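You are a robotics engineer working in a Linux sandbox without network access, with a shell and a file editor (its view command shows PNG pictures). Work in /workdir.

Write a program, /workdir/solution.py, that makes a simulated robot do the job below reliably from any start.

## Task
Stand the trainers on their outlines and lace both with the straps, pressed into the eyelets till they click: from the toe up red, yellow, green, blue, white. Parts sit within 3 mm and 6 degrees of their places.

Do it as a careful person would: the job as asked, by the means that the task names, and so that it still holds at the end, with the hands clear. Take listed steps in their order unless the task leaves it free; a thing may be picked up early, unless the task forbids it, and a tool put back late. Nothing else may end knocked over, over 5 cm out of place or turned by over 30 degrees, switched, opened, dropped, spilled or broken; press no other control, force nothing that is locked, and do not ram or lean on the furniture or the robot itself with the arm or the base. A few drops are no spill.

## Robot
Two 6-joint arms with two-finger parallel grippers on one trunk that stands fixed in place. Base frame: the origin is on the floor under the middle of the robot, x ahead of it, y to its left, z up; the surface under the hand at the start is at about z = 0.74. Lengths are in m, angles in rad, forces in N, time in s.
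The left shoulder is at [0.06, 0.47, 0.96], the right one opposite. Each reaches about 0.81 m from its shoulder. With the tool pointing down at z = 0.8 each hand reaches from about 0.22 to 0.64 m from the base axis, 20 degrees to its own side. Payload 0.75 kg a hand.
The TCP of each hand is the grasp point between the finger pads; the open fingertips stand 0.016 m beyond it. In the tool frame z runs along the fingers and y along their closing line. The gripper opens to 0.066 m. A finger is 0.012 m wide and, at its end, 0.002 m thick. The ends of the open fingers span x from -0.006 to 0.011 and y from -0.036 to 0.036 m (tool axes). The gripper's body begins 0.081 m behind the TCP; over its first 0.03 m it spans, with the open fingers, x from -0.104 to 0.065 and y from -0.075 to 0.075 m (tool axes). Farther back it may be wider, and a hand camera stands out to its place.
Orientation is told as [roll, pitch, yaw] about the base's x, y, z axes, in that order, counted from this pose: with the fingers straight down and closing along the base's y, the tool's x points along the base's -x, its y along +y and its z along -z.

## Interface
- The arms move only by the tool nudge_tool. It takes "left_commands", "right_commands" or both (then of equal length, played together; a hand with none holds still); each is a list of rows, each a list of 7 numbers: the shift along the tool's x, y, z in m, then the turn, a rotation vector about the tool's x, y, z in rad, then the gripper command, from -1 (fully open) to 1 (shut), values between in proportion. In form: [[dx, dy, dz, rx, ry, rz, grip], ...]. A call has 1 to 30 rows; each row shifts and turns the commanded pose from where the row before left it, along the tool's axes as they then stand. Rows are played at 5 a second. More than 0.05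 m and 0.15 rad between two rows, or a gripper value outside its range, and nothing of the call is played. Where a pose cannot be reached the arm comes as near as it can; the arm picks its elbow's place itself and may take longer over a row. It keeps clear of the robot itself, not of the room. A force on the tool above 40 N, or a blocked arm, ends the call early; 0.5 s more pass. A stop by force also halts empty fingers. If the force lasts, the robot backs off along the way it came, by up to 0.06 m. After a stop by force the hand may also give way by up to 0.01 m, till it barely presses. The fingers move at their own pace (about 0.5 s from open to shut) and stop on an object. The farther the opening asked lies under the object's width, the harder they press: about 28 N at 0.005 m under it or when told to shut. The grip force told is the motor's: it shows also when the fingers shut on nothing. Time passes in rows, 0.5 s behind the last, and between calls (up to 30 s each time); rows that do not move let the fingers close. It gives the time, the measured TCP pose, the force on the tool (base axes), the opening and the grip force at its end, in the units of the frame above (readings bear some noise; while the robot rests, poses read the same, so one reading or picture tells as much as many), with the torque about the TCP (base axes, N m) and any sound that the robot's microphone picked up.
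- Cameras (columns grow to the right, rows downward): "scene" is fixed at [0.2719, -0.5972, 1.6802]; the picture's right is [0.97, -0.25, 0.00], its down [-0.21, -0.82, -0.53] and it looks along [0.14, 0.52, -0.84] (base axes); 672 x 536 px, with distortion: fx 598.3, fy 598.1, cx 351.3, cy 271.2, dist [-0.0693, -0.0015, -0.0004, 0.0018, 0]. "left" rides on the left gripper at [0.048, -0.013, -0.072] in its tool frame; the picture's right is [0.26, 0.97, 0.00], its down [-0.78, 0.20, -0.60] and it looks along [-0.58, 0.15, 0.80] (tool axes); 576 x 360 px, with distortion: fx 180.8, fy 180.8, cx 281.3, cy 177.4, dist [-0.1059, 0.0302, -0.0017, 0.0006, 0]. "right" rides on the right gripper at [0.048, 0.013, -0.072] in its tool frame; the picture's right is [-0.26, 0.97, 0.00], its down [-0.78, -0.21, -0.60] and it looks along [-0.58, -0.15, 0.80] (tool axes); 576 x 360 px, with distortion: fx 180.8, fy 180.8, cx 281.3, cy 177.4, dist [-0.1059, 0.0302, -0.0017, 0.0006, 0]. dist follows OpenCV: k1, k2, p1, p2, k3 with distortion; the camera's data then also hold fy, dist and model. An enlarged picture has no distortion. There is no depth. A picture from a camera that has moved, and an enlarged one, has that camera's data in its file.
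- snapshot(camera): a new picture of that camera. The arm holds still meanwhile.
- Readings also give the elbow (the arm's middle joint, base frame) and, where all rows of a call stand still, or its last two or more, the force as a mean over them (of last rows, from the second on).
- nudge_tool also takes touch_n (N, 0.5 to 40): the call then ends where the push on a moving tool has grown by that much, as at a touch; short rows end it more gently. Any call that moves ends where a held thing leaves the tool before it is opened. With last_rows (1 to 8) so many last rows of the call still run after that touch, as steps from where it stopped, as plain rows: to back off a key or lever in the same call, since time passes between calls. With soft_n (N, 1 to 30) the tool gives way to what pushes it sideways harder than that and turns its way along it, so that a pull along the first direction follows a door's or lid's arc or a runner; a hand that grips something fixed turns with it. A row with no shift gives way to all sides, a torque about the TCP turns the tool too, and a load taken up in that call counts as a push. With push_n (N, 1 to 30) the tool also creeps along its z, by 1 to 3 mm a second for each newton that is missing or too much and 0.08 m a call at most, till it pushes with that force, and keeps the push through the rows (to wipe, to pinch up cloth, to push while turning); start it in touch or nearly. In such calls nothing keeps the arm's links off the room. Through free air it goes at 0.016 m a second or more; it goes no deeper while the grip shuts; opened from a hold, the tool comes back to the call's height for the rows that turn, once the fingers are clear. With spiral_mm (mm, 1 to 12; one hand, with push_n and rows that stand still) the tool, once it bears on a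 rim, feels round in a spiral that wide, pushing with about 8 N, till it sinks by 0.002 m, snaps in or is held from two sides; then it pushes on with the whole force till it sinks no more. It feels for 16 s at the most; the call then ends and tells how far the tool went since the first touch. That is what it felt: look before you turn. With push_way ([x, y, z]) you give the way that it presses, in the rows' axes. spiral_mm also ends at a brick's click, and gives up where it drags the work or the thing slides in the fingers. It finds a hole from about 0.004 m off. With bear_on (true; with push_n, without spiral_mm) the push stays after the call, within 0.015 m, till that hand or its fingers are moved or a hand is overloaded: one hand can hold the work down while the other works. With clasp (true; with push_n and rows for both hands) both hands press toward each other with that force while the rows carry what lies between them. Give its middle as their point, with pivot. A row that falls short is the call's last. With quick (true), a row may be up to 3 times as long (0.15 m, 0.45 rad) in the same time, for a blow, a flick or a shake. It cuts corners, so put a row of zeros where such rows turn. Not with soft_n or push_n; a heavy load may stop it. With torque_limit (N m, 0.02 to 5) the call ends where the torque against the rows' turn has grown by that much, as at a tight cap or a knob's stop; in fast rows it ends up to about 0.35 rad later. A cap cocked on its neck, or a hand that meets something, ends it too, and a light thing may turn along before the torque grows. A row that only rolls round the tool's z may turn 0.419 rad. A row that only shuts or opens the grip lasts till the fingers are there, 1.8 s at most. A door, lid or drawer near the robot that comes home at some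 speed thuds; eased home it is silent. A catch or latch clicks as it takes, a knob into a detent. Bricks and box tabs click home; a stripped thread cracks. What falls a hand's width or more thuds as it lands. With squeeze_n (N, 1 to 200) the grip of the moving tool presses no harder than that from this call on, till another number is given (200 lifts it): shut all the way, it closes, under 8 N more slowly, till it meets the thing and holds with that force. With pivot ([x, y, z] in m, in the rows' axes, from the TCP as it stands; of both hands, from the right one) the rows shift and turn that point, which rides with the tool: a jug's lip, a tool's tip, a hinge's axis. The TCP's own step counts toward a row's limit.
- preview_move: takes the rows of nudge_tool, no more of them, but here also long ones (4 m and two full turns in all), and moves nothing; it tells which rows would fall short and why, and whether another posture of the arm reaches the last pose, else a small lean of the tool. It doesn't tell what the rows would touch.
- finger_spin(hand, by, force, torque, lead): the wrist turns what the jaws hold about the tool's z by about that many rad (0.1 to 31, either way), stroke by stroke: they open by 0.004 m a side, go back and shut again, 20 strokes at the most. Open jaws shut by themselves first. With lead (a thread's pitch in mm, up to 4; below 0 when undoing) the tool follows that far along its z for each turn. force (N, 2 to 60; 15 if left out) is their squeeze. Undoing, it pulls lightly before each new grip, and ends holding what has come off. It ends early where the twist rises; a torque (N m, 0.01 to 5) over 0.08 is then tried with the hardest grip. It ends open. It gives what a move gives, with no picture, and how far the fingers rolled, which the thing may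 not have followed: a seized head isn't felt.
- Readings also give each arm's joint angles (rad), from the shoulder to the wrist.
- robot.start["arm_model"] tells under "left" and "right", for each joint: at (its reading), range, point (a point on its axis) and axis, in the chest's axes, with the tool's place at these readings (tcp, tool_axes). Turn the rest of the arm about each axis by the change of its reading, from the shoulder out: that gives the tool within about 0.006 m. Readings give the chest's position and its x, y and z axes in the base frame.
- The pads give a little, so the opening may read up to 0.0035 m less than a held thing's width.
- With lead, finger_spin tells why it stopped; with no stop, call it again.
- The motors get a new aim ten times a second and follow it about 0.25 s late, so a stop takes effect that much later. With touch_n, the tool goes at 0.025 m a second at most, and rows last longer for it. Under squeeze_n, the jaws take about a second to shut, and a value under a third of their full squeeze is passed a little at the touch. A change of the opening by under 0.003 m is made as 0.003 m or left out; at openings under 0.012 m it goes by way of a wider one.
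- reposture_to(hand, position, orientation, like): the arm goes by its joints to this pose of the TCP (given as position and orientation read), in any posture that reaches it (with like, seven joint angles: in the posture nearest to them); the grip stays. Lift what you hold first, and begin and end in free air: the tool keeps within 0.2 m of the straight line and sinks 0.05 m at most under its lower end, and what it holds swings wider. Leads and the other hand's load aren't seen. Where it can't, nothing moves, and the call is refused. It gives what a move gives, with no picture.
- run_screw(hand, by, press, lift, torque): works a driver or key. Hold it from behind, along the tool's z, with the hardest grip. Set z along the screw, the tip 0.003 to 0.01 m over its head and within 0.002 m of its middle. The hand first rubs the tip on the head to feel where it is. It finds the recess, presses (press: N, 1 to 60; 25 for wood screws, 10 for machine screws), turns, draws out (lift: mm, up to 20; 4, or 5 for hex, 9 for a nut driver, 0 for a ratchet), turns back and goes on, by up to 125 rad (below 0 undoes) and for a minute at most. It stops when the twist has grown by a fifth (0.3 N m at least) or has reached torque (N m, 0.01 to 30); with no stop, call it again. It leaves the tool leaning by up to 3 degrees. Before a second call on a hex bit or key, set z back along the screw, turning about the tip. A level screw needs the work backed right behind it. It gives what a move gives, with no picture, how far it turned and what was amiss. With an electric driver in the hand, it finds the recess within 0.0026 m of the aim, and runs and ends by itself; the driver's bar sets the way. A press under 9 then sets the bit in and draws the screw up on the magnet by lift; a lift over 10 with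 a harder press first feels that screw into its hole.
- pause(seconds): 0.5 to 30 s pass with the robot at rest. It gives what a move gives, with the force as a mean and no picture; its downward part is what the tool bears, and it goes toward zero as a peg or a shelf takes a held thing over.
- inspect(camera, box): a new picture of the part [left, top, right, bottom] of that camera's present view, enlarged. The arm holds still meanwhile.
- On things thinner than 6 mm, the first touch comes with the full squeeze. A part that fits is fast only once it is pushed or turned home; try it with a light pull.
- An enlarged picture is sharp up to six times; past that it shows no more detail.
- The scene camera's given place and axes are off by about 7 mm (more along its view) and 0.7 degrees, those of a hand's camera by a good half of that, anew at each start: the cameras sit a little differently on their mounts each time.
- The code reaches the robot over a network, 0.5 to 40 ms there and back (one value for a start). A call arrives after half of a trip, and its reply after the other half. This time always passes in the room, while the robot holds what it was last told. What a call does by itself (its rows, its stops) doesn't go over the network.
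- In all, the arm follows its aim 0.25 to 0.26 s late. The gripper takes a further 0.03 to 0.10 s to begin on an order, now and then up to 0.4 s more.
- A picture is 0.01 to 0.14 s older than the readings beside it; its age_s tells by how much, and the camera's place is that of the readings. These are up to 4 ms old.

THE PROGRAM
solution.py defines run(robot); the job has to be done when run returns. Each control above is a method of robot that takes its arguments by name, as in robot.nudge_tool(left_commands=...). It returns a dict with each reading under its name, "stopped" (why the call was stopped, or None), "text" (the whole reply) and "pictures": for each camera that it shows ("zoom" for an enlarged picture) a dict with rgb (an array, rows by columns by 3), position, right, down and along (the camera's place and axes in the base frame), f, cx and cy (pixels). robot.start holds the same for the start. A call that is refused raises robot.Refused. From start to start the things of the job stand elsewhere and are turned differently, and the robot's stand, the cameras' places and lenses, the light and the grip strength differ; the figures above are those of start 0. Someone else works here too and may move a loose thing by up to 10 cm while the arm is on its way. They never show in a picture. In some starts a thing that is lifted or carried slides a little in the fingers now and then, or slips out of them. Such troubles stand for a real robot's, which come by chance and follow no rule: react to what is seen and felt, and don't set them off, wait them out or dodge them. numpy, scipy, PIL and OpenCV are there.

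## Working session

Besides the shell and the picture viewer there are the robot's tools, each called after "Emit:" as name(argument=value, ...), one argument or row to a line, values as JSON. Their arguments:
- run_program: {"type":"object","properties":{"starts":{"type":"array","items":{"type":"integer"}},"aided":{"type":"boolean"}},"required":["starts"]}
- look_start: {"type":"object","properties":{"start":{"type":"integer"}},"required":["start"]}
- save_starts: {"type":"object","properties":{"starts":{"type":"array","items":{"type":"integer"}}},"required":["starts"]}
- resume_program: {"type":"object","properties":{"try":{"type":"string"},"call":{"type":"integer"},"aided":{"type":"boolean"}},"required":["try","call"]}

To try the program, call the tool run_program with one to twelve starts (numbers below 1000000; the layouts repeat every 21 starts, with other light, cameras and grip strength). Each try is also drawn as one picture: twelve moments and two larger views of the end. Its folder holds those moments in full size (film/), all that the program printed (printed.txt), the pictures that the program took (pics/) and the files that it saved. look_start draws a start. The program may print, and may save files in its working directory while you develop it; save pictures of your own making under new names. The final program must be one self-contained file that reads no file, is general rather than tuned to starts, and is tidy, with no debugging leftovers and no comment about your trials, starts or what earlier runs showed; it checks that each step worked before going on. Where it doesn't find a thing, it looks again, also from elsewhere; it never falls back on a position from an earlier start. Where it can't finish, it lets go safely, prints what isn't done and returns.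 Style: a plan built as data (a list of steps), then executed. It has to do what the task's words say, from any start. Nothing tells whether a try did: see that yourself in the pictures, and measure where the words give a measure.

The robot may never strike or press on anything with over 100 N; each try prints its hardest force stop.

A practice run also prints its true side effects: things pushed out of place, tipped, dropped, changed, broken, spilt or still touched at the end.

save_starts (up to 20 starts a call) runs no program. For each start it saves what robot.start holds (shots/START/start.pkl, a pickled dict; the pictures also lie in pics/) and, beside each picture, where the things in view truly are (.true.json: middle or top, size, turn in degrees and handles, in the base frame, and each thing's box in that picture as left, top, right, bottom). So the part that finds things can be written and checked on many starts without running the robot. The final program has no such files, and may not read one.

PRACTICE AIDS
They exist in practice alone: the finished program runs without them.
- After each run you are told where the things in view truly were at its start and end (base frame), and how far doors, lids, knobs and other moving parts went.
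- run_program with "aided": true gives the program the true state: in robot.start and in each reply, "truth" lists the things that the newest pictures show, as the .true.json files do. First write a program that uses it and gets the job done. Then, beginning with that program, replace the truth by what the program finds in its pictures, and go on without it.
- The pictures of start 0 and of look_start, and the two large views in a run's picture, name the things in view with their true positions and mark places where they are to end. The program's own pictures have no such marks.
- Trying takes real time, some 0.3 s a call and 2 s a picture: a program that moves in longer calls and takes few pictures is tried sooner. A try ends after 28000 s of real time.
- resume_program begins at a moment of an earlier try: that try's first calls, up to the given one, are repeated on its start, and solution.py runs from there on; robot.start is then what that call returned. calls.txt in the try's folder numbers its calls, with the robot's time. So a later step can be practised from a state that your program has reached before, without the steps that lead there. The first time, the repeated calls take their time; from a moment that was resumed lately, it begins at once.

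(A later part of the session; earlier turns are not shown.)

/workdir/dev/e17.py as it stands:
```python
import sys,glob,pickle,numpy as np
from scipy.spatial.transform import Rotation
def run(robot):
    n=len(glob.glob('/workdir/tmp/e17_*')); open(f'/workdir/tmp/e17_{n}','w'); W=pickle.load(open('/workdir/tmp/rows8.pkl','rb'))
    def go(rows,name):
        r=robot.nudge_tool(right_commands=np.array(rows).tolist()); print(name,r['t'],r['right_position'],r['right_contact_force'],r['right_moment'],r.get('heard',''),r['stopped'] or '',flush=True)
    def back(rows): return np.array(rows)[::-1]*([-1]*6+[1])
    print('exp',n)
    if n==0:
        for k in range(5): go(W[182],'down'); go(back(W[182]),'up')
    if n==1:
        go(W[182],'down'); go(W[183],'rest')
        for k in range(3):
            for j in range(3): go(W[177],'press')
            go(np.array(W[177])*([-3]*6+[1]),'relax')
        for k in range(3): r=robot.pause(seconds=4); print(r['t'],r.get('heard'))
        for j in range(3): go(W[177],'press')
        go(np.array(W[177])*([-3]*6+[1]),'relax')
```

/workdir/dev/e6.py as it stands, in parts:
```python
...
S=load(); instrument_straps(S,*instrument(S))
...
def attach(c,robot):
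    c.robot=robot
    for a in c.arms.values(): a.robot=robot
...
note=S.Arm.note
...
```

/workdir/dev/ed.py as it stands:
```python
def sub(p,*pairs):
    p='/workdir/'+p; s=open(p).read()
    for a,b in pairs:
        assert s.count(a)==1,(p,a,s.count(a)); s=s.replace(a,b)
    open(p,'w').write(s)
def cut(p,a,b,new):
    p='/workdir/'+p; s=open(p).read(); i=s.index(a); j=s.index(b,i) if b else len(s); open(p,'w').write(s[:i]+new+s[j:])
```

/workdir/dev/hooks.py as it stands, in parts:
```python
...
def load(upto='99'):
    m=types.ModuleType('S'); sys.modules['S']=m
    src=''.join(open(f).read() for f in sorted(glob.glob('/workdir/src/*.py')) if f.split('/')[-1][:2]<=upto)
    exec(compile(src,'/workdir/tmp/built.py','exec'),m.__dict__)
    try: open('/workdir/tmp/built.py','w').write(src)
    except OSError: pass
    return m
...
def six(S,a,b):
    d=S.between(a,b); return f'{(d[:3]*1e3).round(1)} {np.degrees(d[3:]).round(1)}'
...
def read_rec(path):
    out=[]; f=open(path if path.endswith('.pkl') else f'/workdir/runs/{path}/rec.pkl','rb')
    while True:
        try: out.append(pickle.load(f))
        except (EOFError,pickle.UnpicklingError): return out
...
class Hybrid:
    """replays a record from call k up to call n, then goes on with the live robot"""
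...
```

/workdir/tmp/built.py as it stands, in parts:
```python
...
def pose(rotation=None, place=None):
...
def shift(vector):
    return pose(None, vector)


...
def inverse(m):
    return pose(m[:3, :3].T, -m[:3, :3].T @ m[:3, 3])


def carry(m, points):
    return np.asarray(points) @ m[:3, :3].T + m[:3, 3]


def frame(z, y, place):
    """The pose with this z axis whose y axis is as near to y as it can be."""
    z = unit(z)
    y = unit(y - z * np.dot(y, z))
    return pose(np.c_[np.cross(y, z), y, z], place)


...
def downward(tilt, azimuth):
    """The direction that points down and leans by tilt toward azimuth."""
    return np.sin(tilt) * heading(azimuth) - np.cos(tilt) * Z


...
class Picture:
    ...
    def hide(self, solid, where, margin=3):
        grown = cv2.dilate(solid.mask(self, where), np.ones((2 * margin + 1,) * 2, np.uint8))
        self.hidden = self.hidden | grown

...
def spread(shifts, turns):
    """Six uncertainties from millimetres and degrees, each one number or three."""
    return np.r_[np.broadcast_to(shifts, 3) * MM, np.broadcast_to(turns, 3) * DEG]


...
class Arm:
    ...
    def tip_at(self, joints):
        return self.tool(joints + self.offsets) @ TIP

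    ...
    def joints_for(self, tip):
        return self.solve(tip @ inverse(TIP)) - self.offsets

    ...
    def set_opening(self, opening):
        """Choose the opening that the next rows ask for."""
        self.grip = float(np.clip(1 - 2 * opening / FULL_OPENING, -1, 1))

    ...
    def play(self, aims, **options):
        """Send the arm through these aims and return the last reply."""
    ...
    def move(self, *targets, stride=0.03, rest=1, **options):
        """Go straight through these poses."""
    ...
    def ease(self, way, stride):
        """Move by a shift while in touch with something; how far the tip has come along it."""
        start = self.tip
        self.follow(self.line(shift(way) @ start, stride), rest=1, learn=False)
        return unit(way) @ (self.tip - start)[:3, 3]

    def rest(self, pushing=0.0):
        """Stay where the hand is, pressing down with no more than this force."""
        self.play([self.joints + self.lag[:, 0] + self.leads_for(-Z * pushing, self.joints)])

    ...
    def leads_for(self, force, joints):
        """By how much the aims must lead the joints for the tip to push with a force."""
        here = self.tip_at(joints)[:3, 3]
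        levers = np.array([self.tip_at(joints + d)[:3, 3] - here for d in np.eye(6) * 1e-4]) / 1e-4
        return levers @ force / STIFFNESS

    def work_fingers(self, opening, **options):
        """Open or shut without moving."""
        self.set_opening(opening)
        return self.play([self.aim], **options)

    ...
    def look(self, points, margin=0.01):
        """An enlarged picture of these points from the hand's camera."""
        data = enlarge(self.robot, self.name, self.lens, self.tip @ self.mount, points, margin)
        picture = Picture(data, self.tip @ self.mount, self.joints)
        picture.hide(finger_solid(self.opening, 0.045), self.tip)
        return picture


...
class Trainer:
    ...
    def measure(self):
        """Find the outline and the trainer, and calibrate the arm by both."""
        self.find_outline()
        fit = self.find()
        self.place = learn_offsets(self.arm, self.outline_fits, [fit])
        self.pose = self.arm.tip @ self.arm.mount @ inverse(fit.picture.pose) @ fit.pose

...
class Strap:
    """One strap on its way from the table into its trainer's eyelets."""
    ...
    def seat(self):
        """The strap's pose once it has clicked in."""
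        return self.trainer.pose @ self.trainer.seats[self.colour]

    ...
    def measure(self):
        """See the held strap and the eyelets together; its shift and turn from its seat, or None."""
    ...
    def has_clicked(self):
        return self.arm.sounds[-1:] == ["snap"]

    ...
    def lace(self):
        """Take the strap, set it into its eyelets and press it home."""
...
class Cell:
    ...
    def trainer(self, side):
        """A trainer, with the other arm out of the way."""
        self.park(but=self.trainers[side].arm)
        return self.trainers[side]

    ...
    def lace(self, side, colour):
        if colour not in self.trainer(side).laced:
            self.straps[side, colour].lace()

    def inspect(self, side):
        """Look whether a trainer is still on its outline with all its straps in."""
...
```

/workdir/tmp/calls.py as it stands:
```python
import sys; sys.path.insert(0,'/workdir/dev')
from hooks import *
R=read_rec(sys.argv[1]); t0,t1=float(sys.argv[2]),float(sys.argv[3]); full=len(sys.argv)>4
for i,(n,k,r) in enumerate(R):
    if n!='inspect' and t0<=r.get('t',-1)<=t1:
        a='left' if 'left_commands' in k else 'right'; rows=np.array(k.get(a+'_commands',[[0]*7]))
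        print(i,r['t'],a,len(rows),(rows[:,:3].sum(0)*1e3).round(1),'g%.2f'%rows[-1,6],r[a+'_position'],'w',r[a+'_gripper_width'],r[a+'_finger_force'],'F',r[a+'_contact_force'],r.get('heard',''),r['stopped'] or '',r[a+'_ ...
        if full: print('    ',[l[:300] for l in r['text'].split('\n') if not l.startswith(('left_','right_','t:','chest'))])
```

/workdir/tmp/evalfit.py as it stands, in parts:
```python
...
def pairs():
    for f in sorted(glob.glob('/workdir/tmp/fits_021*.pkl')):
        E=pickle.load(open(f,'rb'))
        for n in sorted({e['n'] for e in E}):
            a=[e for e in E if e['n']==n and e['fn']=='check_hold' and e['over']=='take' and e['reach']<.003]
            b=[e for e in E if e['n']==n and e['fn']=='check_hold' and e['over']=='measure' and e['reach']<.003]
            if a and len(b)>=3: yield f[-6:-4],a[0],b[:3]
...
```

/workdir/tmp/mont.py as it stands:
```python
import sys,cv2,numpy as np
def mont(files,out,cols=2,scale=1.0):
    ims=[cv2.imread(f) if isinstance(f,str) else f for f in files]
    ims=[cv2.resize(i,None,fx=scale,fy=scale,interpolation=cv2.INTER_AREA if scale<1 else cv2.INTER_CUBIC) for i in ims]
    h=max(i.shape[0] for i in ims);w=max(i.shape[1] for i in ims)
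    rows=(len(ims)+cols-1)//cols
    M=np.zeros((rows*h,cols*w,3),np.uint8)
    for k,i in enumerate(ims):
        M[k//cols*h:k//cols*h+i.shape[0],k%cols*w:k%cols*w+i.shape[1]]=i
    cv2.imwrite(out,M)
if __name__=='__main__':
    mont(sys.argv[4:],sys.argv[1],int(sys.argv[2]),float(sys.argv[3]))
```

Emit:
resume_program(
  try="035_start8",
  call=181,
)

```text
start 8: the program ran to its end; ended at 220 s after 21 calls; force stops 0; side effects: tr red left is still touched; picture: runs/044_start8/film.png
truly, at the start (base frame, m): washed left trainer middle [0.575, -0.244, 0.801], turned 93.0 degrees; washed right trainer middle [0.56, 0.186, 0.801], turned 90.0 degrees; yellow lace strap middle [0.605, -0.363, 0.757], turned -90.0 degrees; green lace strap middle [0.445, -0.363, 0.757], turned -90.0 degrees; blue lace strap middle [0.295, -0.263, 0.744], turned 7.0 degrees; white lace strap middle [0.332, -0.173, 0.744], turned 120.0 degrees; red lace strap middle [0.302, 0.11, 0.744], turned -96.0 degrees; yellow lace strap middle [0.351, 0.099, 0.744], turned -88.0 degrees; green lace strap middle [0.68, 0.296, 0.744], turned -154.0 degrees; blue lace strap middle [0.469, 0.275, 0.757], turned -172.0 degrees; white lace strap middle [0.325, 0.299, 0.744], turned 130.0 degrees; tongue of the washed right trainer middle [0.562, 0.187, 0.828], turned to -0.0 degrees (shut 0.0, open 50.0); tongue of the washed left trainer middle [0.577, -0.246, 0.828], turned to -0.0 degrees (shut 0.0, open 50.0); blue foam bottle middle [0.53, 0.415, 0.793], turned -90.0 degrees
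truly, at the end (base frame, m): washed left trainer middle [0.561, -0.097, 0.814], turned 89.0 degrees; washed right trainer middle [0.559, 0.036, 0.813], turned 90.0 degrees; red lace strap middle [0.527, -0.098, 0.837], turned 88.0 degrees; yellow lace strap middle [0.605, -0.363, 0.757], turned -90.0 degrees; blue lace strap middle [0.295, -0.263, 0.744], turned 7.0 degrees; white lace strap middle [0.332, -0.173, 0.744], turned 120.0 degrees; red lace strap middle [0.302, 0.11, 0.744], turned -96.0 degrees; yellow lace strap middle [0.351, 0.099, 0.744], turned -88.0 degrees; green lace strap middle [0.68, 0.296, 0.744], turned -154.0 degrees; blue lace strap middle [0.469, 0.275, 0.757], turned -172.0 degrees; white lace strap middle [0.325, 0.299, 0.744], turned 130.0 degrees; tongue of the washed left trainer middle [0.563, -0.099, 0.841], turned to -0.0 degrees (shut 0.0, open 50.0); tongue of the washed right trainer middle [0.561, 0.038, 0.84], turned to -0.0 degrees (shut 0.0, open 50.0); leaflet middle [0.833, -0.073, 0.882], turned -93.0 degrees; cartridge cap middle [0.6, -0.457, 0.753], turned -90.0 degrees; scent cartridge middle [0.685, -0.46, 0.765], turned -90.0 degrees
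truly, parts that move: tongue of the washed right trainer turns from 0 (shut) to 50 (open) degrees: -0 at the start, -0 to -0 on the way, -0 at the end; tongue of the washed left trainer turns from 0 (shut) to 50 (open) degrees: -0 at the start, -0 to -0 on the way, -0 at the end
exp 1
down 190.2 [0.5114, -0.1077, 0.8544] [1.4, 0.3, 4.3] [0.45, 0.01, 0.19]  
rest 191.0 [0.5114, -0.1078, 0.8544] [3.1, 2.6, -2.2] [0.14, -0.12, 0.24]  
press 191.9 [0.5115, -0.1078, 0.8543] [5.6, 6.1, 0.5] [-0.03, -0.21, 0.11]  
press 192.8 [0.5115, -0.1079, 0.8542] [11.3, 13.6, 6.3] [-0.21, -0.01, -0.27]  
press 193.8 [0.5114, -0.108, 0.854] [11.0, 10.4, 9.0] [-0.36, -0.42, -0.21]  
relax 194.7 [0.5114, -0.1078, 0.8544] [-5.5, -8.1, -0.5] [0.17, 0.06, 0.16]  
press 195.7 [0.5114, -0.1078, 0.8543] [-4.6, -6.9, 2.4] [0.07, -0.15, 0.09]  
press 196.6 [0.5114, -0.1078, 0.8542] [-5.5, -9.8, 6.4] [0.33, -0.16, 0.45]  
press 197.6 [0.5115, -0.1078, 0.8541] [1.9, -0.8, 10.5] [-0.25, -0.25, -0.06]  
relax 198.5 [0.5124, -0.1069, 0.8564] [-10.3, -12.9, -0.2] [0.24, -0.01, 0.28]  
press 199.4 [0.5126, -0.107, 0.8556] [0.2, 2.6, 4.2] [-0.28, 0.05, -0.34]  
press 200.4 [0.5123, -0.1067, 0.8541] [4.8, 8.3, 8.6] [-0.22, 0.01, -0.39]  
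press 201.3 [0.5124, -0.1067, 0.8539] [7.7, 10.4, 15.2] [-0.32, -0.14, -0.44]  
relax 202.2 [0.5135, -0.1059, 0.8562] [-11.1, -13.5, 1.1] [0.21, 0.0, 0.32]  
206.8 None
211.3 None
215.8 None
press 216.8 [0.5143, -0.1049, 0.8556] [0.2, 1.4, 3.3] [0.2, 0.0, 0.12]  
press 217.7 [0.5138, -0.1054, 0.854] [5.4, 9.4, 8.0] [-0.23, -0.06, -0.47]  
press 218.7 [0.5138, -0.1055, 0.8539] [2.5, -0.7, 12.6] [0.23, -0.35, 0.24]  
relax 219.6 [0.5145, -0.1051, 0.8554] [-10.9, -13.1, -0.4] [0.25, -0.01, 0.33]
```

```bash
cd /workdir; for r in 043 044; do grep -v '^$' runs/${r}_start8/printed.txt | cut -c1-190; done
```

```text
exp 0
down 190.2 [0.5115, -0.1076, 0.8544] [1.4, 0.4, 4.1] [0.42, 0.02, 0.28]  
up 191.3 [0.5127, -0.1052, 0.8578] [-1.0, -2.0, -10.0] [0.35, 0.14, 0.32]  
down 192.2 [0.5127, -0.1052, 0.854] [1.2, 1.5, 7.1] [0.26, 0.15, 0.05]  
up 193.1 [0.5139, -0.1034, 0.8571] [-2.2, -3.3, -10.0] [0.13, 0.04, 0.2]  
down 194.1 [0.514, -0.1039, 0.8543] [0.8, 1.8, 7.6] [-0.01, 0.14, -0.11]  
up 195.0 [0.5158, -0.1027, 0.857] [-2.4, -4.8, -9.4] [0.08, 0.03, 0.23]  
down 195.9 [0.516, -0.1022, 0.8549] [-5.1, -5.6, 8.5] [0.27, -0.01, 0.2]  
up 196.9 [0.5165, -0.1004, 0.8575] [-6.1, -8.0, -7.2] [0.04, 0.02, 0.27]  
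down 197.8 [0.5163, -0.0996, 0.856] [-10.4, -7.8, 11.6] [0.2, 0.22, 0.2]  
up 198.8 [0.5175, -0.0976, 0.8594] [-11.3, -12.2, -5.1] [0.0, 0.04, 0.26]  
exp 1
down 190.2 [0.5114, -0.1077, 0.8544] [1.4, 0.3, 4.3] [0.45, 0.01, 0.19]  
rest 191.0 [0.5114, -0.1078, 0.8544] [3.1, 2.6, -2.2] [0.14, -0.12, 0.24]  
press 191.9 [0.5115, -0.1078, 0.8543] [5.6, 6.1, 0.5] [-0.03, -0.21, 0.11]  
press 192.8 [0.5115, -0.1079, 0.8542] [11.3, 13.6, 6.3] [-0.21, -0.01, -0.27]  
press 193.8 [0.5114, -0.108, 0.854] [11.0, 10.4, 9.0] [-0.36, -0.42, -0.21]  
relax 194.7 [0.5114, -0.1078, 0.8544] [-5.5, -8.1, -0.5] [0.17, 0.06, 0.16]  
press 195.7 [0.5114, -0.1078, 0.8543] [-4.6, -6.9, 2.4] [0.07, -0.15, 0.09]  
press 196.6 [0.5114, -0.1078, 0.8542] [-5.5, -9.8, 6.4] [0.33, -0.16, 0.45]  
press 197.6 [0.5115, -0.1078, 0.8541] [1.9, -0.8, 10.5] [-0.25, -0.25, -0.06]  
relax 198.5 [0.5124, -0.1069, 0.8564] [-10.3, -12.9, -0.2] [0.24, -0.01, 0.28]  
press 199.4 [0.5126, -0.107, 0.8556] [0.2, 2.6, 4.2] [-0.28, 0.05, -0.34]  
press 200.4 [0.5123, -0.1067, 0.8541] [4.8, 8.3, 8.6] [-0.22, 0.01, -0.39]  
press 201.3 [0.5124, -0.1067, 0.8539] [7.7, 10.4, 15.2] [-0.32, -0.14, -0.44]  
relax 202.2 [0.5135, -0.1059, 0.8562] [-11.1, -13.5, 1.1] [0.21, 0.0, 0.32]  
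206.8 None
211.3 None
215.8 None
press 216.8 [0.5143, -0.1049, 0.8556] [0.2, 1.4, 3.3] [0.2, 0.0, 0.12]  
press 217.7 [0.5138, -0.1054, 0.854] [5.4, 9.4, 8.0] [-0.23, -0.06, -0.47]  
press 218.7 [0.5138, -0.1055, 0.8539] [2.5, -0.7, 12.6] [0.23, -0.35, 0.24]  
relax 219.6 [0.5145, -0.1051, 0.8554] [-10.9, -13.1, -0.4] [0.25, -0.01, 0.33]  
```

```bash
cd /workdir; python3 - <<'E'
import sys; sys.path.insert(0,'dev')
from hooks import *
R=read_rec('035_start8'); pickle.dump({k:R[k][1].get('right_commands') for k in range(175,280)},open('tmp/rows8.pkl','wb'))
from ed import *
cut('dev/e17.py','    if n==0:',None,'''    def zoom(name):
        import cv2; p=robot.inspect(camera='right',box=[200,150,400,275])['pictures']['zoom']; cv2.imwrite(name+'.png',p['rgb'][...,::-1])
    if n==0:
        for k in range(16):
            r=robot.pause(seconds=1); print(r['t'],r['right_position'],r['right_contact_force'],r.get('heard'))
            if k%3==0: zoom(f'z{k:02d}')
        go(W[182],'down')
    if n==1:
        for k in range(264,271):
            if W[k]: go(W[k],k)
        for k in range(10): r=robot.pause(seconds=3); print(r['t'],r['right_position'],r['right_contact_force'],r.get('heard'))
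        go(W[271],'down')
''')
E
rm -f tmp/e17_*; python3 tmp/calls.py 035_start8 300 311 | cut -c1-150
```

```text
262 300.5 right 3 [-0.7  0.6  7.3] g1.00 [0.5333, -0.1078, 0.8754] w 0.0147 33.0 F [-12.2, -11.5, 3.3]   
264 302.6 right 6 [15.  -1.5 10.4] g1.00 [0.534, -0.1073, 0.8651] w 0.0147 33.1 F [0.0, 1.2, 7.5] pop  
266 303.9 right 2 [ 9.1 -2.8  5.2] g1.00 [0.5342, -0.1074, 0.864] w 0.0147 33.2 F [-3.8, -5.3, 9.5]   
267 304.9 right 2 [ 9.  -2.8  5.2] g1.00 [0.5339, -0.1077, 0.8631] w 0.0147 32.9 F [1.6, 0.4, 15.0] snap  
268 305.6 right 1 [-30.6   6.7 -20.3] g1.00 [0.5338, -0.1077, 0.8634] w 0.0147 32.9 F [-5.2, -4.6, -1.9]   
269 306.7 right 3 [-17.6   3.1 -15.2] g1.00 [0.5336, -0.1083, 0.8642] w 0.0147 32.7 F [5.3, 4.7, -12.7]   
271 307.9 right 2 [30.5 -7.6 23.7] g1.00 [0.5337, -0.1083, 0.8634] w 0.0147 32.9 F [-7.9, -8.0, 5.9]   
272 308.6 right 1 [-12.5   2.8  -9.8] g1.00 [0.5337, -0.1083, 0.8636] w 0.0147 32.6 F [-8.1, -9.1, -1.3]   
273 309.6 right 1 [0. 0. 0.] g0.28 [0.5339, -0.1079, 0.864] w 0.0237 0.1 F [-8.3, -8.3, -1.4]   
```

Emit:
resume_program(
  try="035_start8",
  call=181,
)

```text
start 8: the program ran to its end; ended at 215 s after 23 calls; force stops 0; side effects: tr red left is still touched; picture: runs/045_start8/film.png
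truly, at the start (base frame, m): washed left trainer middle [0.575, -0.244, 0.801], turned 93.0 degrees; washed right trainer middle [0.56, 0.186, 0.801], turned 90.0 degrees; yellow lace strap middle [0.605, -0.363, 0.757], turned -90.0 degrees; green lace strap middle [0.445, -0.363, 0.757], turned -90.0 degrees; blue lace strap middle [0.295, -0.263, 0.744], turned 7.0 degrees; white lace strap middle [0.332, -0.173, 0.744], turned 120.0 degrees; red lace strap middle [0.302, 0.11, 0.744], turned -96.0 degrees; yellow lace strap middle [0.351, 0.099, 0.744], turned -88.0 degrees; green lace strap middle [0.68, 0.296, 0.744], turned -154.0 degrees; blue lace strap middle [0.469, 0.275, 0.757], turned -172.0 degrees; white lace strap middle [0.325, 0.299, 0.744], turned 130.0 degrees; tongue of the washed right trainer middle [0.562, 0.187, 0.828], turned to -0.0 degrees (shut 0.0, open 50.0); tongue of the washed left trainer middle [0.577, -0.246, 0.828], turned to -0.0 degrees (shut 0.0, open 50.0); blue foam bottle middle [0.53, 0.415, 0.793], turned -90.0 degrees
truly, at the end (base frame, m): washed left trainer middle [0.559, -0.098, 0.813], turned 90.0 degrees; washed right trainer middle [0.559, 0.036, 0.813], turned 90.0 degrees; red lace strap middle [0.524, -0.1, 0.839], turned 89.0 degrees; yellow lace strap middle [0.605, -0.363, 0.757], turned -90.0 degrees; green lace strap middle [0.445, -0.363, 0.757], turned -90.0 degrees; blue lace strap middle [0.295, -0.263, 0.744], turned 7.0 degrees; white lace strap middle [0.332, -0.173, 0.744], turned 120.0 degrees; red lace strap middle [0.302, 0.11, 0.744], turned -96.0 degrees; yellow lace strap middle [0.351, 0.099, 0.744], turned -88.0 degrees; green lace strap middle [0.68, 0.296, 0.744], turned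 -154.0 degrees; blue lace strap middle [0.469, 0.275, 0.757], turned -172.0 degrees; white lace strap middle [0.325, 0.299, 0.744], turned 130.0 degrees; tongue of the washed left trainer middle [0.561, -0.1, 0.84], turned to -0.0 degrees (shut 0.0, open 50.0); tongue of the washed right trainer middle [0.561, 0.038, 0.84], turned to -0.0 degrees (shut 0.0, open 50.0); leaflet middle [0.833, -0.073, 0.882], turned -93.0 degrees; cartridge cap middle [0.6, -0.457, 0.753], turned -90.0 degrees
truly, parts that move: tongue of the washed right trainer turns from 0 (shut) to 50 (open) degrees: -0 at the start, -0 to -0 on the way, -0 at the end; tongue of the washed left trainer turns from 0 (shut) to 50 (open) degrees: -0 at the start, -0 to -0 on the way, -0 at the end
exp 0
190.8 [0.513, -0.1061, 0.8586] [10.4, 13.3, -11.0] None
192.5 [0.5133, -0.1063, 0.8593] [11.0, 12.0, -10.6] None
194.0 [0.5135, -0.1064, 0.8597] [10.7, 11.9, -9.7] None
195.5 [0.5135, -0.1065, 0.8603] [9.8, 11.7, -9.7] None
197.1 [0.5136, -0.1066, 0.8607] [8.8, 10.4, -9.0] None
198.7 [0.5141, -0.1062, 0.864] [8.5, 9.3, -6.7] pop
200.2 [0.5141, -0.106, 0.8645] [7.7, 7.8, -6.7] None
201.8 [0.514, -0.1059, 0.8653] [1.8, 0.2, -7.1] None
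203.3 [0.5141, -0.1057, 0.8661] [1.8, 0.0, -7.0] None
204.8 [0.5143, -0.1053, 0.8667] [1.6, 1.2, -7.4] None
206.4 [0.5144, -0.1052, 0.8675] [2.0, 1.4, -6.3] None
208.0 [0.5145, -0.1052, 0.868] [1.8, 2.7, -6.4] None
209.5 [0.5147, -0.105, 0.8689] [2.2, 2.2, -5.9] None
211.1 [0.5148, -0.1048, 0.8694] [2.4, 1.9, -5.0] None
212.6 [0.5148, -0.1046, 0.8696] [4.0, 2.6, -4.4] None
214.2 [0.5149, -0.1045, 0.87] [2.8, 3.6, -5.0] None
down 215.2 [0.5124, -0.1075, 0.8571] [0.8, -1.0, 5.9] [0.16, 0.05, 0.01]
```

Emit:
resume_program(
  try="035_start8",
  call=263,
)

```text
start 8: the program ran to its end; ended at 342 s after 16 calls; force stops 0; side effects: tr yellow left is still touched; picture: runs/046_start8/film.png
truly, at the start (base frame, m): washed left trainer middle [0.575, -0.244, 0.801], turned 93.0 degrees; washed right trainer middle [0.56, 0.186, 0.801], turned 90.0 degrees; yellow lace strap middle [0.605, -0.363, 0.757], turned -90.0 degrees; green lace strap middle [0.445, -0.363, 0.757], turned -90.0 degrees; blue lace strap middle [0.295, -0.263, 0.744], turned 7.0 degrees; white lace strap middle [0.332, -0.173, 0.744], turned 120.0 degrees; red lace strap middle [0.302, 0.11, 0.744], turned -96.0 degrees; yellow lace strap middle [0.351, 0.099, 0.744], turned -88.0 degrees; green lace strap middle [0.68, 0.296, 0.744], turned -154.0 degrees; blue lace strap middle [0.469, 0.275, 0.757], turned -172.0 degrees; white lace strap middle [0.325, 0.299, 0.744], turned 130.0 degrees; tongue of the washed right trainer middle [0.562, 0.187, 0.828], turned to -0.0 degrees (shut 0.0, open 50.0); tongue of the washed left trainer middle [0.577, -0.246, 0.828], turned to -0.0 degrees (shut 0.0, open 50.0); blue foam bottle middle [0.53, 0.415, 0.793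], turned -90.0 degrees
truly, at the end (base frame, m): washed left trainer middle [0.56, -0.099, 0.813], turned 90.0 degrees; washed right trainer middle [0.558, 0.038, 0.813], turned 90.0 degrees; red lace strap middle [0.514, -0.101, 0.829], turned 91.0 degrees; yellow lace strap middle [0.542, -0.101, 0.845], turned -90.0 degrees; blue lace strap middle [0.295, -0.263, 0.744], turned 7.0 degrees; white lace strap middle [0.332, -0.173, 0.744], turned 120.0 degrees; red lace strap middle [0.524, 0.039, 0.836], turned 90.0 degrees; yellow lace strap middle [0.351, 0.099, 0.744], turned -88.0 degrees; green lace strap middle [0.68, 0.296, 0.744], turned -154.0 degrees; blue lace strap middle [0.469, 0.275, 0.757], turned -172.0 degrees; white lace strap middle [0.325, 0.299, 0.744], turned 130.0 degrees; tongue of the washed left trainer middle [0.562, -0.102, 0.84], turned to -0.0 degrees (shut 0.0, open 50.0); tongue of the washed right trainer middle [0.56, 0.039, 0.84], turned to -0.0 degrees (shut 0.0, open 50.0); leaflet middle [0.833, -0.073, 0.882], turned -93.0 degrees; cartridge cap middle [0.6, -0.457, 0.753], turned -90.0 degrees; scent cartridge middle [0.685, -0.46, 0.765], turned -90.0 degrees
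truly, parts that move: tongue of the washed right trainer turns from 0 (shut) to 50 (open) degrees: -0 at the start, -0 to -0 on the way, -0 at the end; tongue of the washed left trainer turns from 0 (shut) to 50 (open) degrees: -0 at the start, -0 to -0 on the way, -0 at the end
exp 1
264 302.3 [0.5343, -0.1081, 0.8648] [-0.9, 0.4, 6.6] [-0.25, 0.09, -0.33] pop 
266 303.3 [0.5343, -0.1079, 0.8643] [-7.3, -9.4, 10.6] [0.21, -0.27, 0.31]  
267 304.2 [0.534, -0.1078, 0.8632] [1.6, -0.2, 15.6] [0.17, -0.18, 0.15] snap 
268 304.9 [0.534, -0.1078, 0.8635] [-1.5, -1.5, -1.0] [0.22, -0.2, 0.28]  
269 306.1 [0.5336, -0.1085, 0.8649] [8.4, 10.4, -12.5] [-0.23, -0.15, -0.29]  
309.6 [0.5343, -0.1085, 0.8661] [9.1, 9.3, -11.7] None
313.1 [0.5346, -0.1086, 0.8675] [7.6, 9.1, -10.9] None
316.7 [0.5349, -0.1085, 0.8689] [6.8, 8.5, -10.4] None
320.2 [0.5348, -0.1084, 0.87] [6.1, 7.9, -8.7] None
323.7 [0.5351, -0.1082, 0.871] [6.2, 6.6, -8.6] None
327.2 [0.535, -0.1081, 0.872] [5.9, 6.3, -7.5] None
330.8 [0.535, -0.1078, 0.8728] [5.3, 5.8, -8.6] None
334.3 [0.5352, -0.1077, 0.8738] [4.5, 5.3, -7.6] None
337.8 [0.5354, -0.1076, 0.8745] [4.6, 5.3, -7.5] None
341.4 [0.5353, -0.1073, 0.8751] [3.7, 4.6, -5.5] None
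down 342.3 [0.5349, -0.1083, 0.8636] [0.7, 0.7, 6.6] [-0.23, 0.15, -0.34]
```

```bash
cd /workdir; for r in 045 046; do grep -v '^$' runs/${r}_start8/printed.txt | cut -c1-120; done
```

```text
exp 0
190.8 [0.513, -0.1061, 0.8586] [10.4, 13.3, -11.0] None
192.5 [0.5133, -0.1063, 0.8593] [11.0, 12.0, -10.6] None
194.0 [0.5135, -0.1064, 0.8597] [10.7, 11.9, -9.7] None
195.5 [0.5135, -0.1065, 0.8603] [9.8, 11.7, -9.7] None
197.1 [0.5136, -0.1066, 0.8607] [8.8, 10.4, -9.0] None
198.7 [0.5141, -0.1062, 0.864] [8.5, 9.3, -6.7] pop
200.2 [0.5141, -0.106, 0.8645] [7.7, 7.8, -6.7] None
201.8 [0.514, -0.1059, 0.8653] [1.8, 0.2, -7.1] None
203.3 [0.5141, -0.1057, 0.8661] [1.8, 0.0, -7.0] None
204.8 [0.5143, -0.1053, 0.8667] [1.6, 1.2, -7.4] None
206.4 [0.5144, -0.1052, 0.8675] [2.0, 1.4, -6.3] None
208.0 [0.5145, -0.1052, 0.868] [1.8, 2.7, -6.4] None
209.5 [0.5147, -0.105, 0.8689] [2.2, 2.2, -5.9] None
211.1 [0.5148, -0.1048, 0.8694] [2.4, 1.9, -5.0] None
212.6 [0.5148, -0.1046, 0.8696] [4.0, 2.6, -4.4] None
214.2 [0.5149, -0.1045, 0.87] [2.8, 3.6, -5.0] None
down 215.2 [0.5124, -0.1075, 0.8571] [0.8, -1.0, 5.9] [0.16, 0.05, 0.01]  
exp 1
264 302.3 [0.5343, -0.1081, 0.8648] [-0.9, 0.4, 6.6] [-0.25, 0.09, -0.33] pop 
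266 303.3 [0.5343, -0.1079, 0.8643] [-7.3, -9.4, 10.6] [0.21, -0.27, 0.31]  
267 304.2 [0.534, -0.1078, 0.8632] [1.6, -0.2, 15.6] [0.17, -0.18, 0.15] snap 
268 304.9 [0.534, -0.1078, 0.8635] [-1.5, -1.5, -1.0] [0.22, -0.2, 0.28]  
269 306.1 [0.5336, -0.1085, 0.8649] [8.4, 10.4, -12.5] [-0.23, -0.15, -0.29]  
309.6 [0.5343, -0.1085, 0.8661] [9.1, 9.3, -11.7] None
313.1 [0.5346, -0.1086, 0.8675] [7.6, 9.1, -10.9] None
316.7 [0.5349, -0.1085, 0.8689] [6.8, 8.5, -10.4] None
320.2 [0.5348, -0.1084, 0.87] [6.1, 7.9, -8.7] None
323.7 [0.5351, -0.1082, 0.871] [6.2, 6.6, -8.6] None
327.2 [0.535, -0.1081, 0.872] [5.9, 6.3, -7.5] None
330.8 [0.535, -0.1078, 0.8728] [5.3, 5.8, -8.6] None
334.3 [0.5352, -0.1077, 0.8738] [4.5, 5.3, -7.6] None
337.8 [0.5354, -0.1076, 0.8745] [4.6, 5.3, -7.5] None
341.4 [0.5353, -0.1073, 0.8751] [3.7, 4.6, -5.5] None
down 342.3 [0.5349, -0.1083, 0.8636] [0.7, 0.7, 6.6] [-0.23, 0.15, -0.34]  
```

```bash
cd /workdir; cat > dev/e16.py <<'E'
from e6 import *
class Done(BaseException): pass
def seen(s,name):
    a=s.arm; t=s.trainer
    p=a.look(np.vstack([S.carry(s.seat,s.solid.points),S.carry(t.pose,t.eyelets.points)]),.008); p.evens_out_light=False
    k=S.Fit(p,S.SEATED[s.colour],s.colour,s.seat,S.spread(3,4),2e-3); p.hide(s.solid,k.pose); f=t.fit(p,t.pose,S.spread(4,1)); t.pose=f.pose
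    print('SEEN',name,six(S,s.seat,k.pose),k.count,f.count,a.sounds)
def poke(s):
    a=s.arm; t=s.trainer
    tip=S.frame(S.downward(.6,0),S.Y,S.carry(t.pose,t.eyelets.pairs[2,0]+[8e-3,0,6e-3])); back=a.tip
    a.move(S.shift(S.Z*.03)@a.tip); a.work_fingers(0); a.move(S.shift(S.Z*.015)@tip)
    for k in range(4):
        a.ease(-S.Z*.022,.003); aim=a.aim; a.play([aim+a.leads_for(-S.Z*8+S.X*(k%2-.5)*8,a.joints)]*2); print('poked',a.force,a.sounds); a.rest(); a.move(S.shift(S.Z*.015)@tip)
    a.set_opening(.025); a.move(S.shift(S.Z*.03)@back,back); seen(s,'end')
def fast(s):
    a=s.arm; standing=s.trainer.pose
    rise=a.ease(S.Z*.008,.004); s.measure(); s.trainer.pose=standing; a.ease(-S.Z*(rise+1e-3),.004); a.rest(); a.play([a.aim]); s.measure()
    n=len(glob.glob('/workdir/tmp/e16_*')); open(f'/workdir/tmp/e16_{n}','w'); print('exp',n)
    for d in [[2,2,2,-2],[]][n]:
        c=S.shift(s.seat[:3,3]); tip=a.tip_at(a.aim)
        a.play([a.joints_for(c@S.pose(S.rot(S.Z*d*S.DEG))@S.inverse(c)@tip)]*2); print('twist',d,a.reply['right_moment']); s.measure()
    a.work_fingers(.024); seen(s,'open'); a.ease(-.025*a.tip[:3,2],.008); seen(s,'back'); a.robot.pause(seconds=10); seen(s,'later')
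    poke(s); raise Done
S.Strap.is_fast=fast
@guarded
def run(robot):
    f=glob.glob('/workdir/runs/035_start8/ck07*')[0]; c,k=pickle.load(open(f,'rb'))
    attach(c,Hybrid('035_start8',int(f.split('call')[1].split('_')[0]),183,robot))
    try: c.lace('left','red')
    except Done: pass
E
cat > solution.py <<'E'
import sys,pickle; sys.path.insert(0,'/workdir/dev')
def run(robot):
    W=pickle.load(open('/workdir/tmp/rows8.pkl','rb'))
    for k in (182,183): print(robot.nudge_tool(right_commands=W[k]).get('heard'))
    import e16; e16.run(robot)
E
rm -f tmp/e16_*
```

```text
(no output)
```

Emit:
resume_program(
  try="035_start8",
  call=181,
)

```text
start 8: the program ran to its end; ended at 251 s after 39 calls; force stops 0; side effects: none; picture: runs/047_start8/film.png
truly, at the start (base frame, m): washed left trainer middle [0.575, -0.244, 0.801], turned 93.0 degrees; washed right trainer middle [0.56, 0.186, 0.801], turned 90.0 degrees; yellow lace strap middle [0.605, -0.363, 0.757], turned -90.0 degrees; green lace strap middle [0.445, -0.363, 0.757], turned -90.0 degrees; blue lace strap middle [0.295, -0.263, 0.744], turned 7.0 degrees; white lace strap middle [0.332, -0.173, 0.744], turned 120.0 degrees; red lace strap middle [0.302, 0.11, 0.744], turned -96.0 degrees; yellow lace strap middle [0.351, 0.099, 0.744], turned -88.0 degrees; green lace strap middle [0.68, 0.296, 0.744], turned -154.0 degrees; blue lace strap middle [0.469, 0.275, 0.757], turned -172.0 degrees; white lace strap middle [0.325, 0.299, 0.744], turned 130.0 degrees; tongue of the washed right trainer middle [0.562, 0.187, 0.828], turned to -0.0 degrees (shut 0.0, open 50.0); tongue of the washed left trainer middle [0.577, -0.246, 0.828], turned to -0.0 degrees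 (shut 0.0, open 50.0); blue foam bottle middle [0.53, 0.415, 0.793], turned -90.0 degrees
truly, at the end (base frame, m): washed left trainer middle [0.562, -0.097, 0.813], turned 91.0 degrees; washed right trainer middle [0.559, 0.036, 0.813], turned 90.0 degrees; red lace strap middle [0.515, -0.099, 0.829], turned 92.0 degrees; yellow lace strap middle [0.605, -0.363, 0.757], turned -90.0 degrees; blue lace strap middle [0.295, -0.263, 0.744], turned 7.0 degrees; white lace strap middle [0.332, -0.173, 0.744], turned 120.0 degrees; red lace strap middle [0.302, 0.11, 0.744], turned -96.0 degrees; yellow lace strap middle [0.351, 0.099, 0.744], turned -88.0 degrees; green lace strap middle [0.68, 0.296, 0.744], turned -154.0 degrees; blue lace strap middle [0.469, 0.275, 0.757], turned -172.0 degrees; white lace strap middle [0.325, 0.299, 0.744], turned 130.0 degrees; tongue of the washed left trainer middle [0.564, -0.099, 0.84], turned to -0.0 degrees (shut 0.0, open 50.0); tongue of the washed right trainer middle [0.561, 0.038, 0.84], turned to -0.0 degrees (shut 0.0, open 50.0); leaflet middle [0.833, -0.073, 0.882], turned -93.0 degrees; cartridge cap middle [0.6, -0.457, 0.753], turned -90.0 degrees; scent cartridge middle [0.685, -0.46, 0.765], turned -90.0 degrees
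truly, parts that move: tongue of the washed right trainer turns from 0 (shut) to 50 (open) degrees: -0 at the start, -0 to -0 on the way, -0 at the end; tongue of the washed left trainer turns from 0 (shut) to 50 (open) degrees: -0 at the start, -0 to -0 on the way, -0 at the end
```

Emit:
resume_program(
  try="035_start8",
  call=181,
)

```text
start 8: the program ran to its end; ended at 247 s after 31 calls; force stops 0; side effects: none; picture: runs/048_start8/film.png
truly, at the start (base frame, m): washed left trainer middle [0.575, -0.244, 0.801], turned 93.0 degrees; washed right trainer middle [0.56, 0.186, 0.801], turned 90.0 degrees; yellow lace strap middle [0.605, -0.363, 0.757], turned -90.0 degrees; green lace strap middle [0.445, -0.363, 0.757], turned -90.0 degrees; blue lace strap middle [0.295, -0.263, 0.744], turned 7.0 degrees; white lace strap middle [0.332, -0.173, 0.744], turned 120.0 degrees; red lace strap middle [0.302, 0.11, 0.744], turned -96.0 degrees; yellow lace strap middle [0.351, 0.099, 0.744], turned -88.0 degrees; green lace strap middle [0.68, 0.296, 0.744], turned -154.0 degrees; blue lace strap middle [0.469, 0.275, 0.757], turned -172.0 degrees; white lace strap middle [0.325, 0.299, 0.744], turned 130.0 degrees; tongue of the washed right trainer middle [0.562, 0.187, 0.828], turned to -0.0 degrees (shut 0.0, open 50.0); tongue of the washed left trainer middle [0.577, -0.246, 0.828], turned to -0.0 degrees (shut 0.0, open 50.0); blue foam bottle middle [0.53, 0.415, 0.793], turned -90.0 degrees
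truly, at the end (base frame, m): washed left trainer middle [0.562, -0.097, 0.813], turned 91.0 degrees; washed right trainer middle [0.559, 0.036, 0.813], turned 90.0 degrees; red lace strap middle [0.528, -0.099, 0.836], turned 89.0 degrees; yellow lace strap middle [0.605, -0.363, 0.757], turned -90.0 degrees; blue lace strap middle [0.295, -0.263, 0.744], turned 7.0 degrees; white lace strap middle [0.332, -0.173, 0.744], turned 120.0 degrees; red lace strap middle [0.302, 0.11, 0.744], turned -96.0 degrees; yellow lace strap middle [0.351, 0.099, 0.744], turned -88.0 degrees; green lace strap middle [0.68, 0.296, 0.744], turned -154.0 degrees; blue lace strap middle [0.469, 0.275, 0.757], turned -172.0 degrees; white lace strap middle [0.325, 0.299, 0.744], turned 130.0 degrees; tongue of the washed left trainer middle [0.564, -0.099, 0.84], turned to -0.0 degrees (shut 0.0, open 50.0); tongue of the washed right trainer middle [0.561, 0.038, 0.84], turned to -0.0 degrees (shut 0.0, open 50.0); leaflet middle [0.833, -0.073, 0.882], turned -93.0 degrees; cartridge cap middle [0.6, -0.457, 0.753], turned -90.0 degrees; scent cartridge middle [0.685, -0.46, 0.765], turned -90.0 degrees
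truly, parts that move: tongue of the washed right trainer turns from 0 (shut) to 50 (open) degrees: -0 at the start, -0 to -0 on the way, -0 at the end; tongue of the washed left trainer turns from 0 (shut) to 50 (open) degrees: -0 at the start, -0 to -0 on the way, -0 at the end
```

```bash
cd /workdir; for r in 047 048; do grep -v '^$' runs/${r}_start8/printed.txt | sed -n '/ease 8/,$p' | sed 's/  */ /g' | cut -c1-120; done
```

```text
189s ease 8 -> 1.8
189s measure [-0. -0.9 0.2] [-1.6 0. -0.9] shoe [-2.9 -2.9 -1.1] [-0.3 0.2 0.4] hold True w14.7 sup 0.80/198 [ 0.1 -4.5 
190s ease -3 -> 2.0
206s measure [-0.2 -1.1 -0.2] [-1.9 -0.1 -1. ] shoe [-2.7 -3.4 -2.4] [ 0.1 -0.3 -0. ] hold True w14.7 sup 0.80/196 [ 0.2
exp 0
twist 2 [-0.31, -0.08, -0.51]
208s measure [-0.2 -1. -0.1] [-1.6 -0.2 -0.6] shoe [-2.1 -2.4 -2.6] [ 0.1 -0.4 0.4] hold True w14.7 sup 0.81/196 [ 0.1 -
twist 2 [-0.2, 0.05, -0.5]
209s measure [-0.2 -0.9 -0. ] [-1.7 -0.5 0. ] shoe [-1.9 -2.3 -2.4] [ 0.1 -0.6 0.7] hold True w14.7 sup 0.79/195 [-0.1 -
twist 2 [-0.2, -0.03, -0.6]
210s measure [-0.3 -0.8 0. ] [-1.7 -0.6 0.3] shoe [-1.5 -1.8 -2.5] [ 0.1 -0.6 1.2] hold True w14.7 sup 0.76/186 [-0.2 -4
twist -2 [0.34, -0.1, 0.32]
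211s measure [-0.2 -1. -0.1] [-2.2 -0.2 -0.6] shoe [-2.3 -3.2 -1.5] [ 0.5 -1. 0. ] hold True w14.7 sup 0.78/192 [ 0. -4.
212s note right pop F [-6.4 -9.4 -1.1]
SEEN open [-0.4 3.4 1.9] [-4.1 -1. 1.3] 2 78 ['snap', 'pop']
SEEN back [-0.3 0.3 0.1] [ 2.9 -0.9 2. ] 0 132 ['snap', 'pop']
SEEN later [-0.5 0.2 1.6] [-3.8 -0.3 -0.3] 0 149 ['snap', 'pop']
231s ease -22 -> 15.2
poked [11.8 9. 20.2] ['snap', 'pop']
236s ease -22 -> 13.8
poked [-0.8 4.5 21.8] ['snap', 'pop']
241s ease -22 -> 16.2
poked [ 3.8 -0.9 17.7] ['snap', 'pop']
246s ease -22 -> 17.8
poked [-7.9 -2.9 17. ] ['snap', 'pop']
SEEN end [-0.7 3.7 -1.5] [ 2.8 -1.1 -2. ] 1 154 ['snap', 'pop']
189s ease 8 -> 1.8
189s measure [-0. -0.9 0.2] [-1.6 0. -0.9] shoe [-2.9 -2.9 -1.1] [-0.3 0.2 0.4] hold True w14.7 sup 0.80/198 [ 0.1 -4.5 
190s ease -3 -> 2.0
208s measure [-0.1 -1. 0. ] [-2. 0. -1.2] shoe [-3.1 -3.3 -2.4] [ 0.2 -0.2 0.1] hold True w14.7 sup 0.80/194 [ 0.2 -4.7 
exp 1
SEEN open [-0. -1.1 -0. ] [-1.7 0.1 -1.3] 164 80 ['snap']
SEEN back [ 0. -1.2 -0.1] [-0.3 0.1 -1.5] 136 147 ['snap']
SEEN later [ 0. -1.1 -0.1] [-0.3 0.1 -1.4] 140 159 ['snap']
227s ease -22 -> 14.1
poked [11.8 8.1 23.5] ['snap']
232s ease -22 -> 14.5
poked [-1.6 3.7 21.4] ['snap']
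237s ease -22 -> 17.5
poked [ 5.2 0.2 16.4] ['snap']
242s ease -22 -> 15.8
poked [-4.2 0. 17.9] ['snap']
SEEN end [ 0.1 0.9 -2.5] [-2.5 1.9 -2.7] 35 156 ['snap']
```

```bash
cd /workdir; cat > dev/e18.py <<'E'
from e6 import *
from e16 import seen,Done
def twist(s,d):
    a=s.arm; c=S.shift(s.seat[:3,3]); a.play([a.joints_for(c@S.pose(S.rot(S.Z*d*S.DEG))@S.inverse(c)@a.tip_at(a.aim))]*2)
def press(s,h):
    a=s.arm; n=len(glob.glob('/workdir/tmp/e18_*')); open(f'/workdir/tmp/e18_{n}','w'); want=[-2,2,0,-1,1][n]; print('exp',n,want)
    for k in range(4):
        d=want-np.degrees(s.measure()[5])
        if abs(d)<.3: break
        twist(s,d*1.3)
    a.sounds.clear(); press0(s,24); s.measure(); standing=s.trainer.pose
    rise=a.ease(S.Z*.008,.004)
    for k in range(3): a.note(a.robot.pause(seconds=4))
    a.ease(-S.Z*.006,.004); a.rest(); s.measure()
    if s.has_clicked():
        twist(s,-3*np.sign(want+.1)); s.measure()
        a.work_fingers(.024); seen(s,'open')
    raise Done
press0=S.Strap.press; S.Strap.press=press
@guarded
def run(robot):
    f=glob.glob('/workdir/runs/035_start8/ck09*')[0]; c,k=pickle.load(open(f,'rb'))
    attach(c,Hybrid('035_start8',int(f.split('call')[1].split('_')[0]),263,robot))
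    try: c.lace('left','yellow')
    except Done: pass
E
cat > solution.py <<'E'
import sys; sys.path.insert(0,'/workdir/dev'); import e18
def run(robot): e18.run(robot)
E
rm -f tmp/e18_*
```

```text
(no output)
```

Emit:
resume_program(
  try="035_start8",
  call=263,
)

```text
start 8: the program ran to its end; ended at 331 s after 20 calls; force stops 0; side effects: none; picture: runs/049_start8/film.png
truly, at the start (base frame, m): washed left trainer middle [0.575, -0.244, 0.801], turned 93.0 degrees; washed right trainer middle [0.56, 0.186, 0.801], turned 90.0 degrees; yellow lace strap middle [0.605, -0.363, 0.757], turned -90.0 degrees; green lace strap middle [0.445, -0.363, 0.757], turned -90.0 degrees; blue lace strap middle [0.295, -0.263, 0.744], turned 7.0 degrees; white lace strap middle [0.332, -0.173, 0.744], turned 120.0 degrees; red lace strap middle [0.302, 0.11, 0.744], turned -96.0 degrees; yellow lace strap middle [0.351, 0.099, 0.744], turned -88.0 degrees; green lace strap middle [0.68, 0.296, 0.744], turned -154.0 degrees; blue lace strap middle [0.469, 0.275, 0.757], turned -172.0 degrees; white lace strap middle [0.325, 0.299, 0.744], turned 130.0 degrees; tongue of the washed right trainer middle [0.562, 0.187, 0.828], turned to -0.0 degrees (shut 0.0, open 50.0); tongue of the washed left trainer middle [0.577, -0.246, 0.828], turned to -0.0 degrees (shut 0.0, open 50.0); blue foam bottle middle [0.53, 0.415, 0.793], turned -90.0 degrees
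truly, at the end (base frame, m): washed left trainer middle [0.559, -0.098, 0.813], turned 91.0 degrees; washed right trainer middle [0.558, 0.038, 0.813], turned 90.0 degrees; red lace strap middle [0.514, -0.101, 0.829], turned 91.0 degrees; yellow lace strap middle [0.541, -0.101, 0.845], turned -91.0 degrees; blue lace strap middle [0.295, -0.263, 0.744], turned 7.0 degrees; white lace strap middle [0.332, -0.173, 0.744], turned 120.0 degrees; red lace strap middle [0.524, 0.039, 0.836], turned 90.0 degrees; yellow lace strap middle [0.351, 0.099, 0.744], turned -88.0 degrees; green lace strap middle [0.68, 0.296, 0.744], turned -154.0 degrees; blue lace strap middle [0.469, 0.275, 0.757], turned -172.0 degrees; white lace strap middle [0.325, 0.299, 0.744], turned 130.0 degrees; tongue of the washed left trainer middle [0.561, -0.1, 0.84], turned to -0.0 degrees (shut 0.0, open 50.0); tongue of the washed right trainer middle [0.56, 0.039, 0.84], turned to -0.0 degrees (shut 0.0, open 50.0); leaflet middle [0.833, -0.073, 0.882], turned -93.0 degrees; cartridge cap middle [0.6, -0.457, 0.753], turned -90.0 degrees; scent cartridge middle [0.685, -0.46, 0.765], turned -90.0 degrees
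truly, parts that move: tongue of the washed right trainer turns from 0 (shut) to 50 (open) degrees: -0 at the start, -0 to -0 on the way, -0 at the end; tongue of the washed left trainer turns from 0 (shut) to 50 (open) degrees: -0 at the start, -0 to -0 on the way, -0 at the end
```

Emit:
resume_program(
  try="035_start8",
  call=263,
)

```text
start 8: the program ran to its end; ended at 336 s after 25 calls; force stops 1, the hardest at 40 N; side effects: tr yellow left is still touched; picture: runs/050_start8/film.png
truly, at the start (base frame, m): washed left trainer middle [0.575, -0.244, 0.801], turned 93.0 degrees; washed right trainer middle [0.56, 0.186, 0.801], turned 90.0 degrees; yellow lace strap middle [0.605, -0.363, 0.757], turned -90.0 degrees; green lace strap middle [0.445, -0.363, 0.757], turned -90.0 degrees; blue lace strap middle [0.295, -0.263, 0.744], turned 7.0 degrees; white lace strap middle [0.332, -0.173, 0.744], turned 120.0 degrees; red lace strap middle [0.302, 0.11, 0.744], turned -96.0 degrees; yellow lace strap middle [0.351, 0.099, 0.744], turned -88.0 degrees; green lace strap middle [0.68, 0.296, 0.744], turned -154.0 degrees; blue lace strap middle [0.469, 0.275, 0.757], turned -172.0 degrees; white lace strap middle [0.325, 0.299, 0.744], turned 130.0 degrees; tongue of the washed right trainer middle [0.562, 0.187, 0.828], turned to -0.0 degrees (shut 0.0, open 50.0); tongue of the washed left trainer middle [0.577, -0.246, 0.828], turned to -0.0 degrees (shut 0.0, open 50.0); blue foam bottle middle [0.53, 0.415, 0.793], turned -90.0 degrees
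truly, at the end (base frame, m): washed left trainer middle [0.561, -0.098, 0.815], turned 91.0 degrees; washed right trainer middle [0.558, 0.038, 0.813], turned 90.0 degrees; red lace strap middle [0.514, -0.101, 0.832], turned 92.0 degrees; yellow lace strap middle [0.543, -0.101, 0.847], turned -89.0 degrees; blue lace strap middle [0.295, -0.263, 0.744], turned 7.0 degrees; white lace strap middle [0.332, -0.173, 0.744], turned 120.0 degrees; red lace strap middle [0.524, 0.039, 0.836], turned 90.0 degrees; yellow lace strap middle [0.351, 0.099, 0.744], turned -88.0 degrees; green lace strap middle [0.68, 0.296, 0.744], turned -154.0 degrees; blue lace strap middle [0.469, 0.275, 0.757], turned -172.0 degrees; white lace strap middle [0.325, 0.299, 0.744], turned 130.0 degrees; tongue of the washed left trainer middle [0.563, -0.101, 0.842], turned to -0.0 degrees (shut 0.0, open 50.0); tongue of the washed right trainer middle [0.56, 0.039, 0.84], turned to -0.0 degrees (shut 0.0, open 50.0); leaflet middle [0.833, -0.073, 0.882], turned -93.0 degrees; cartridge cap middle [0.6, -0.457, 0.753], turned -90.0 degrees; scent cartridge middle [0.685, -0.46, 0.765], turned -90.0 degrees
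truly, parts that move: tongue of the washed right trainer turns from 0 (shut) to 50 (open) degrees: -0 at the start, -0 to -0 on the way, -0 at the end; tongue of the washed left trainer turns from 0 (shut) to 50 (open) degrees: -0 at the start, -0 to -0 on the way, -0 at the end
```

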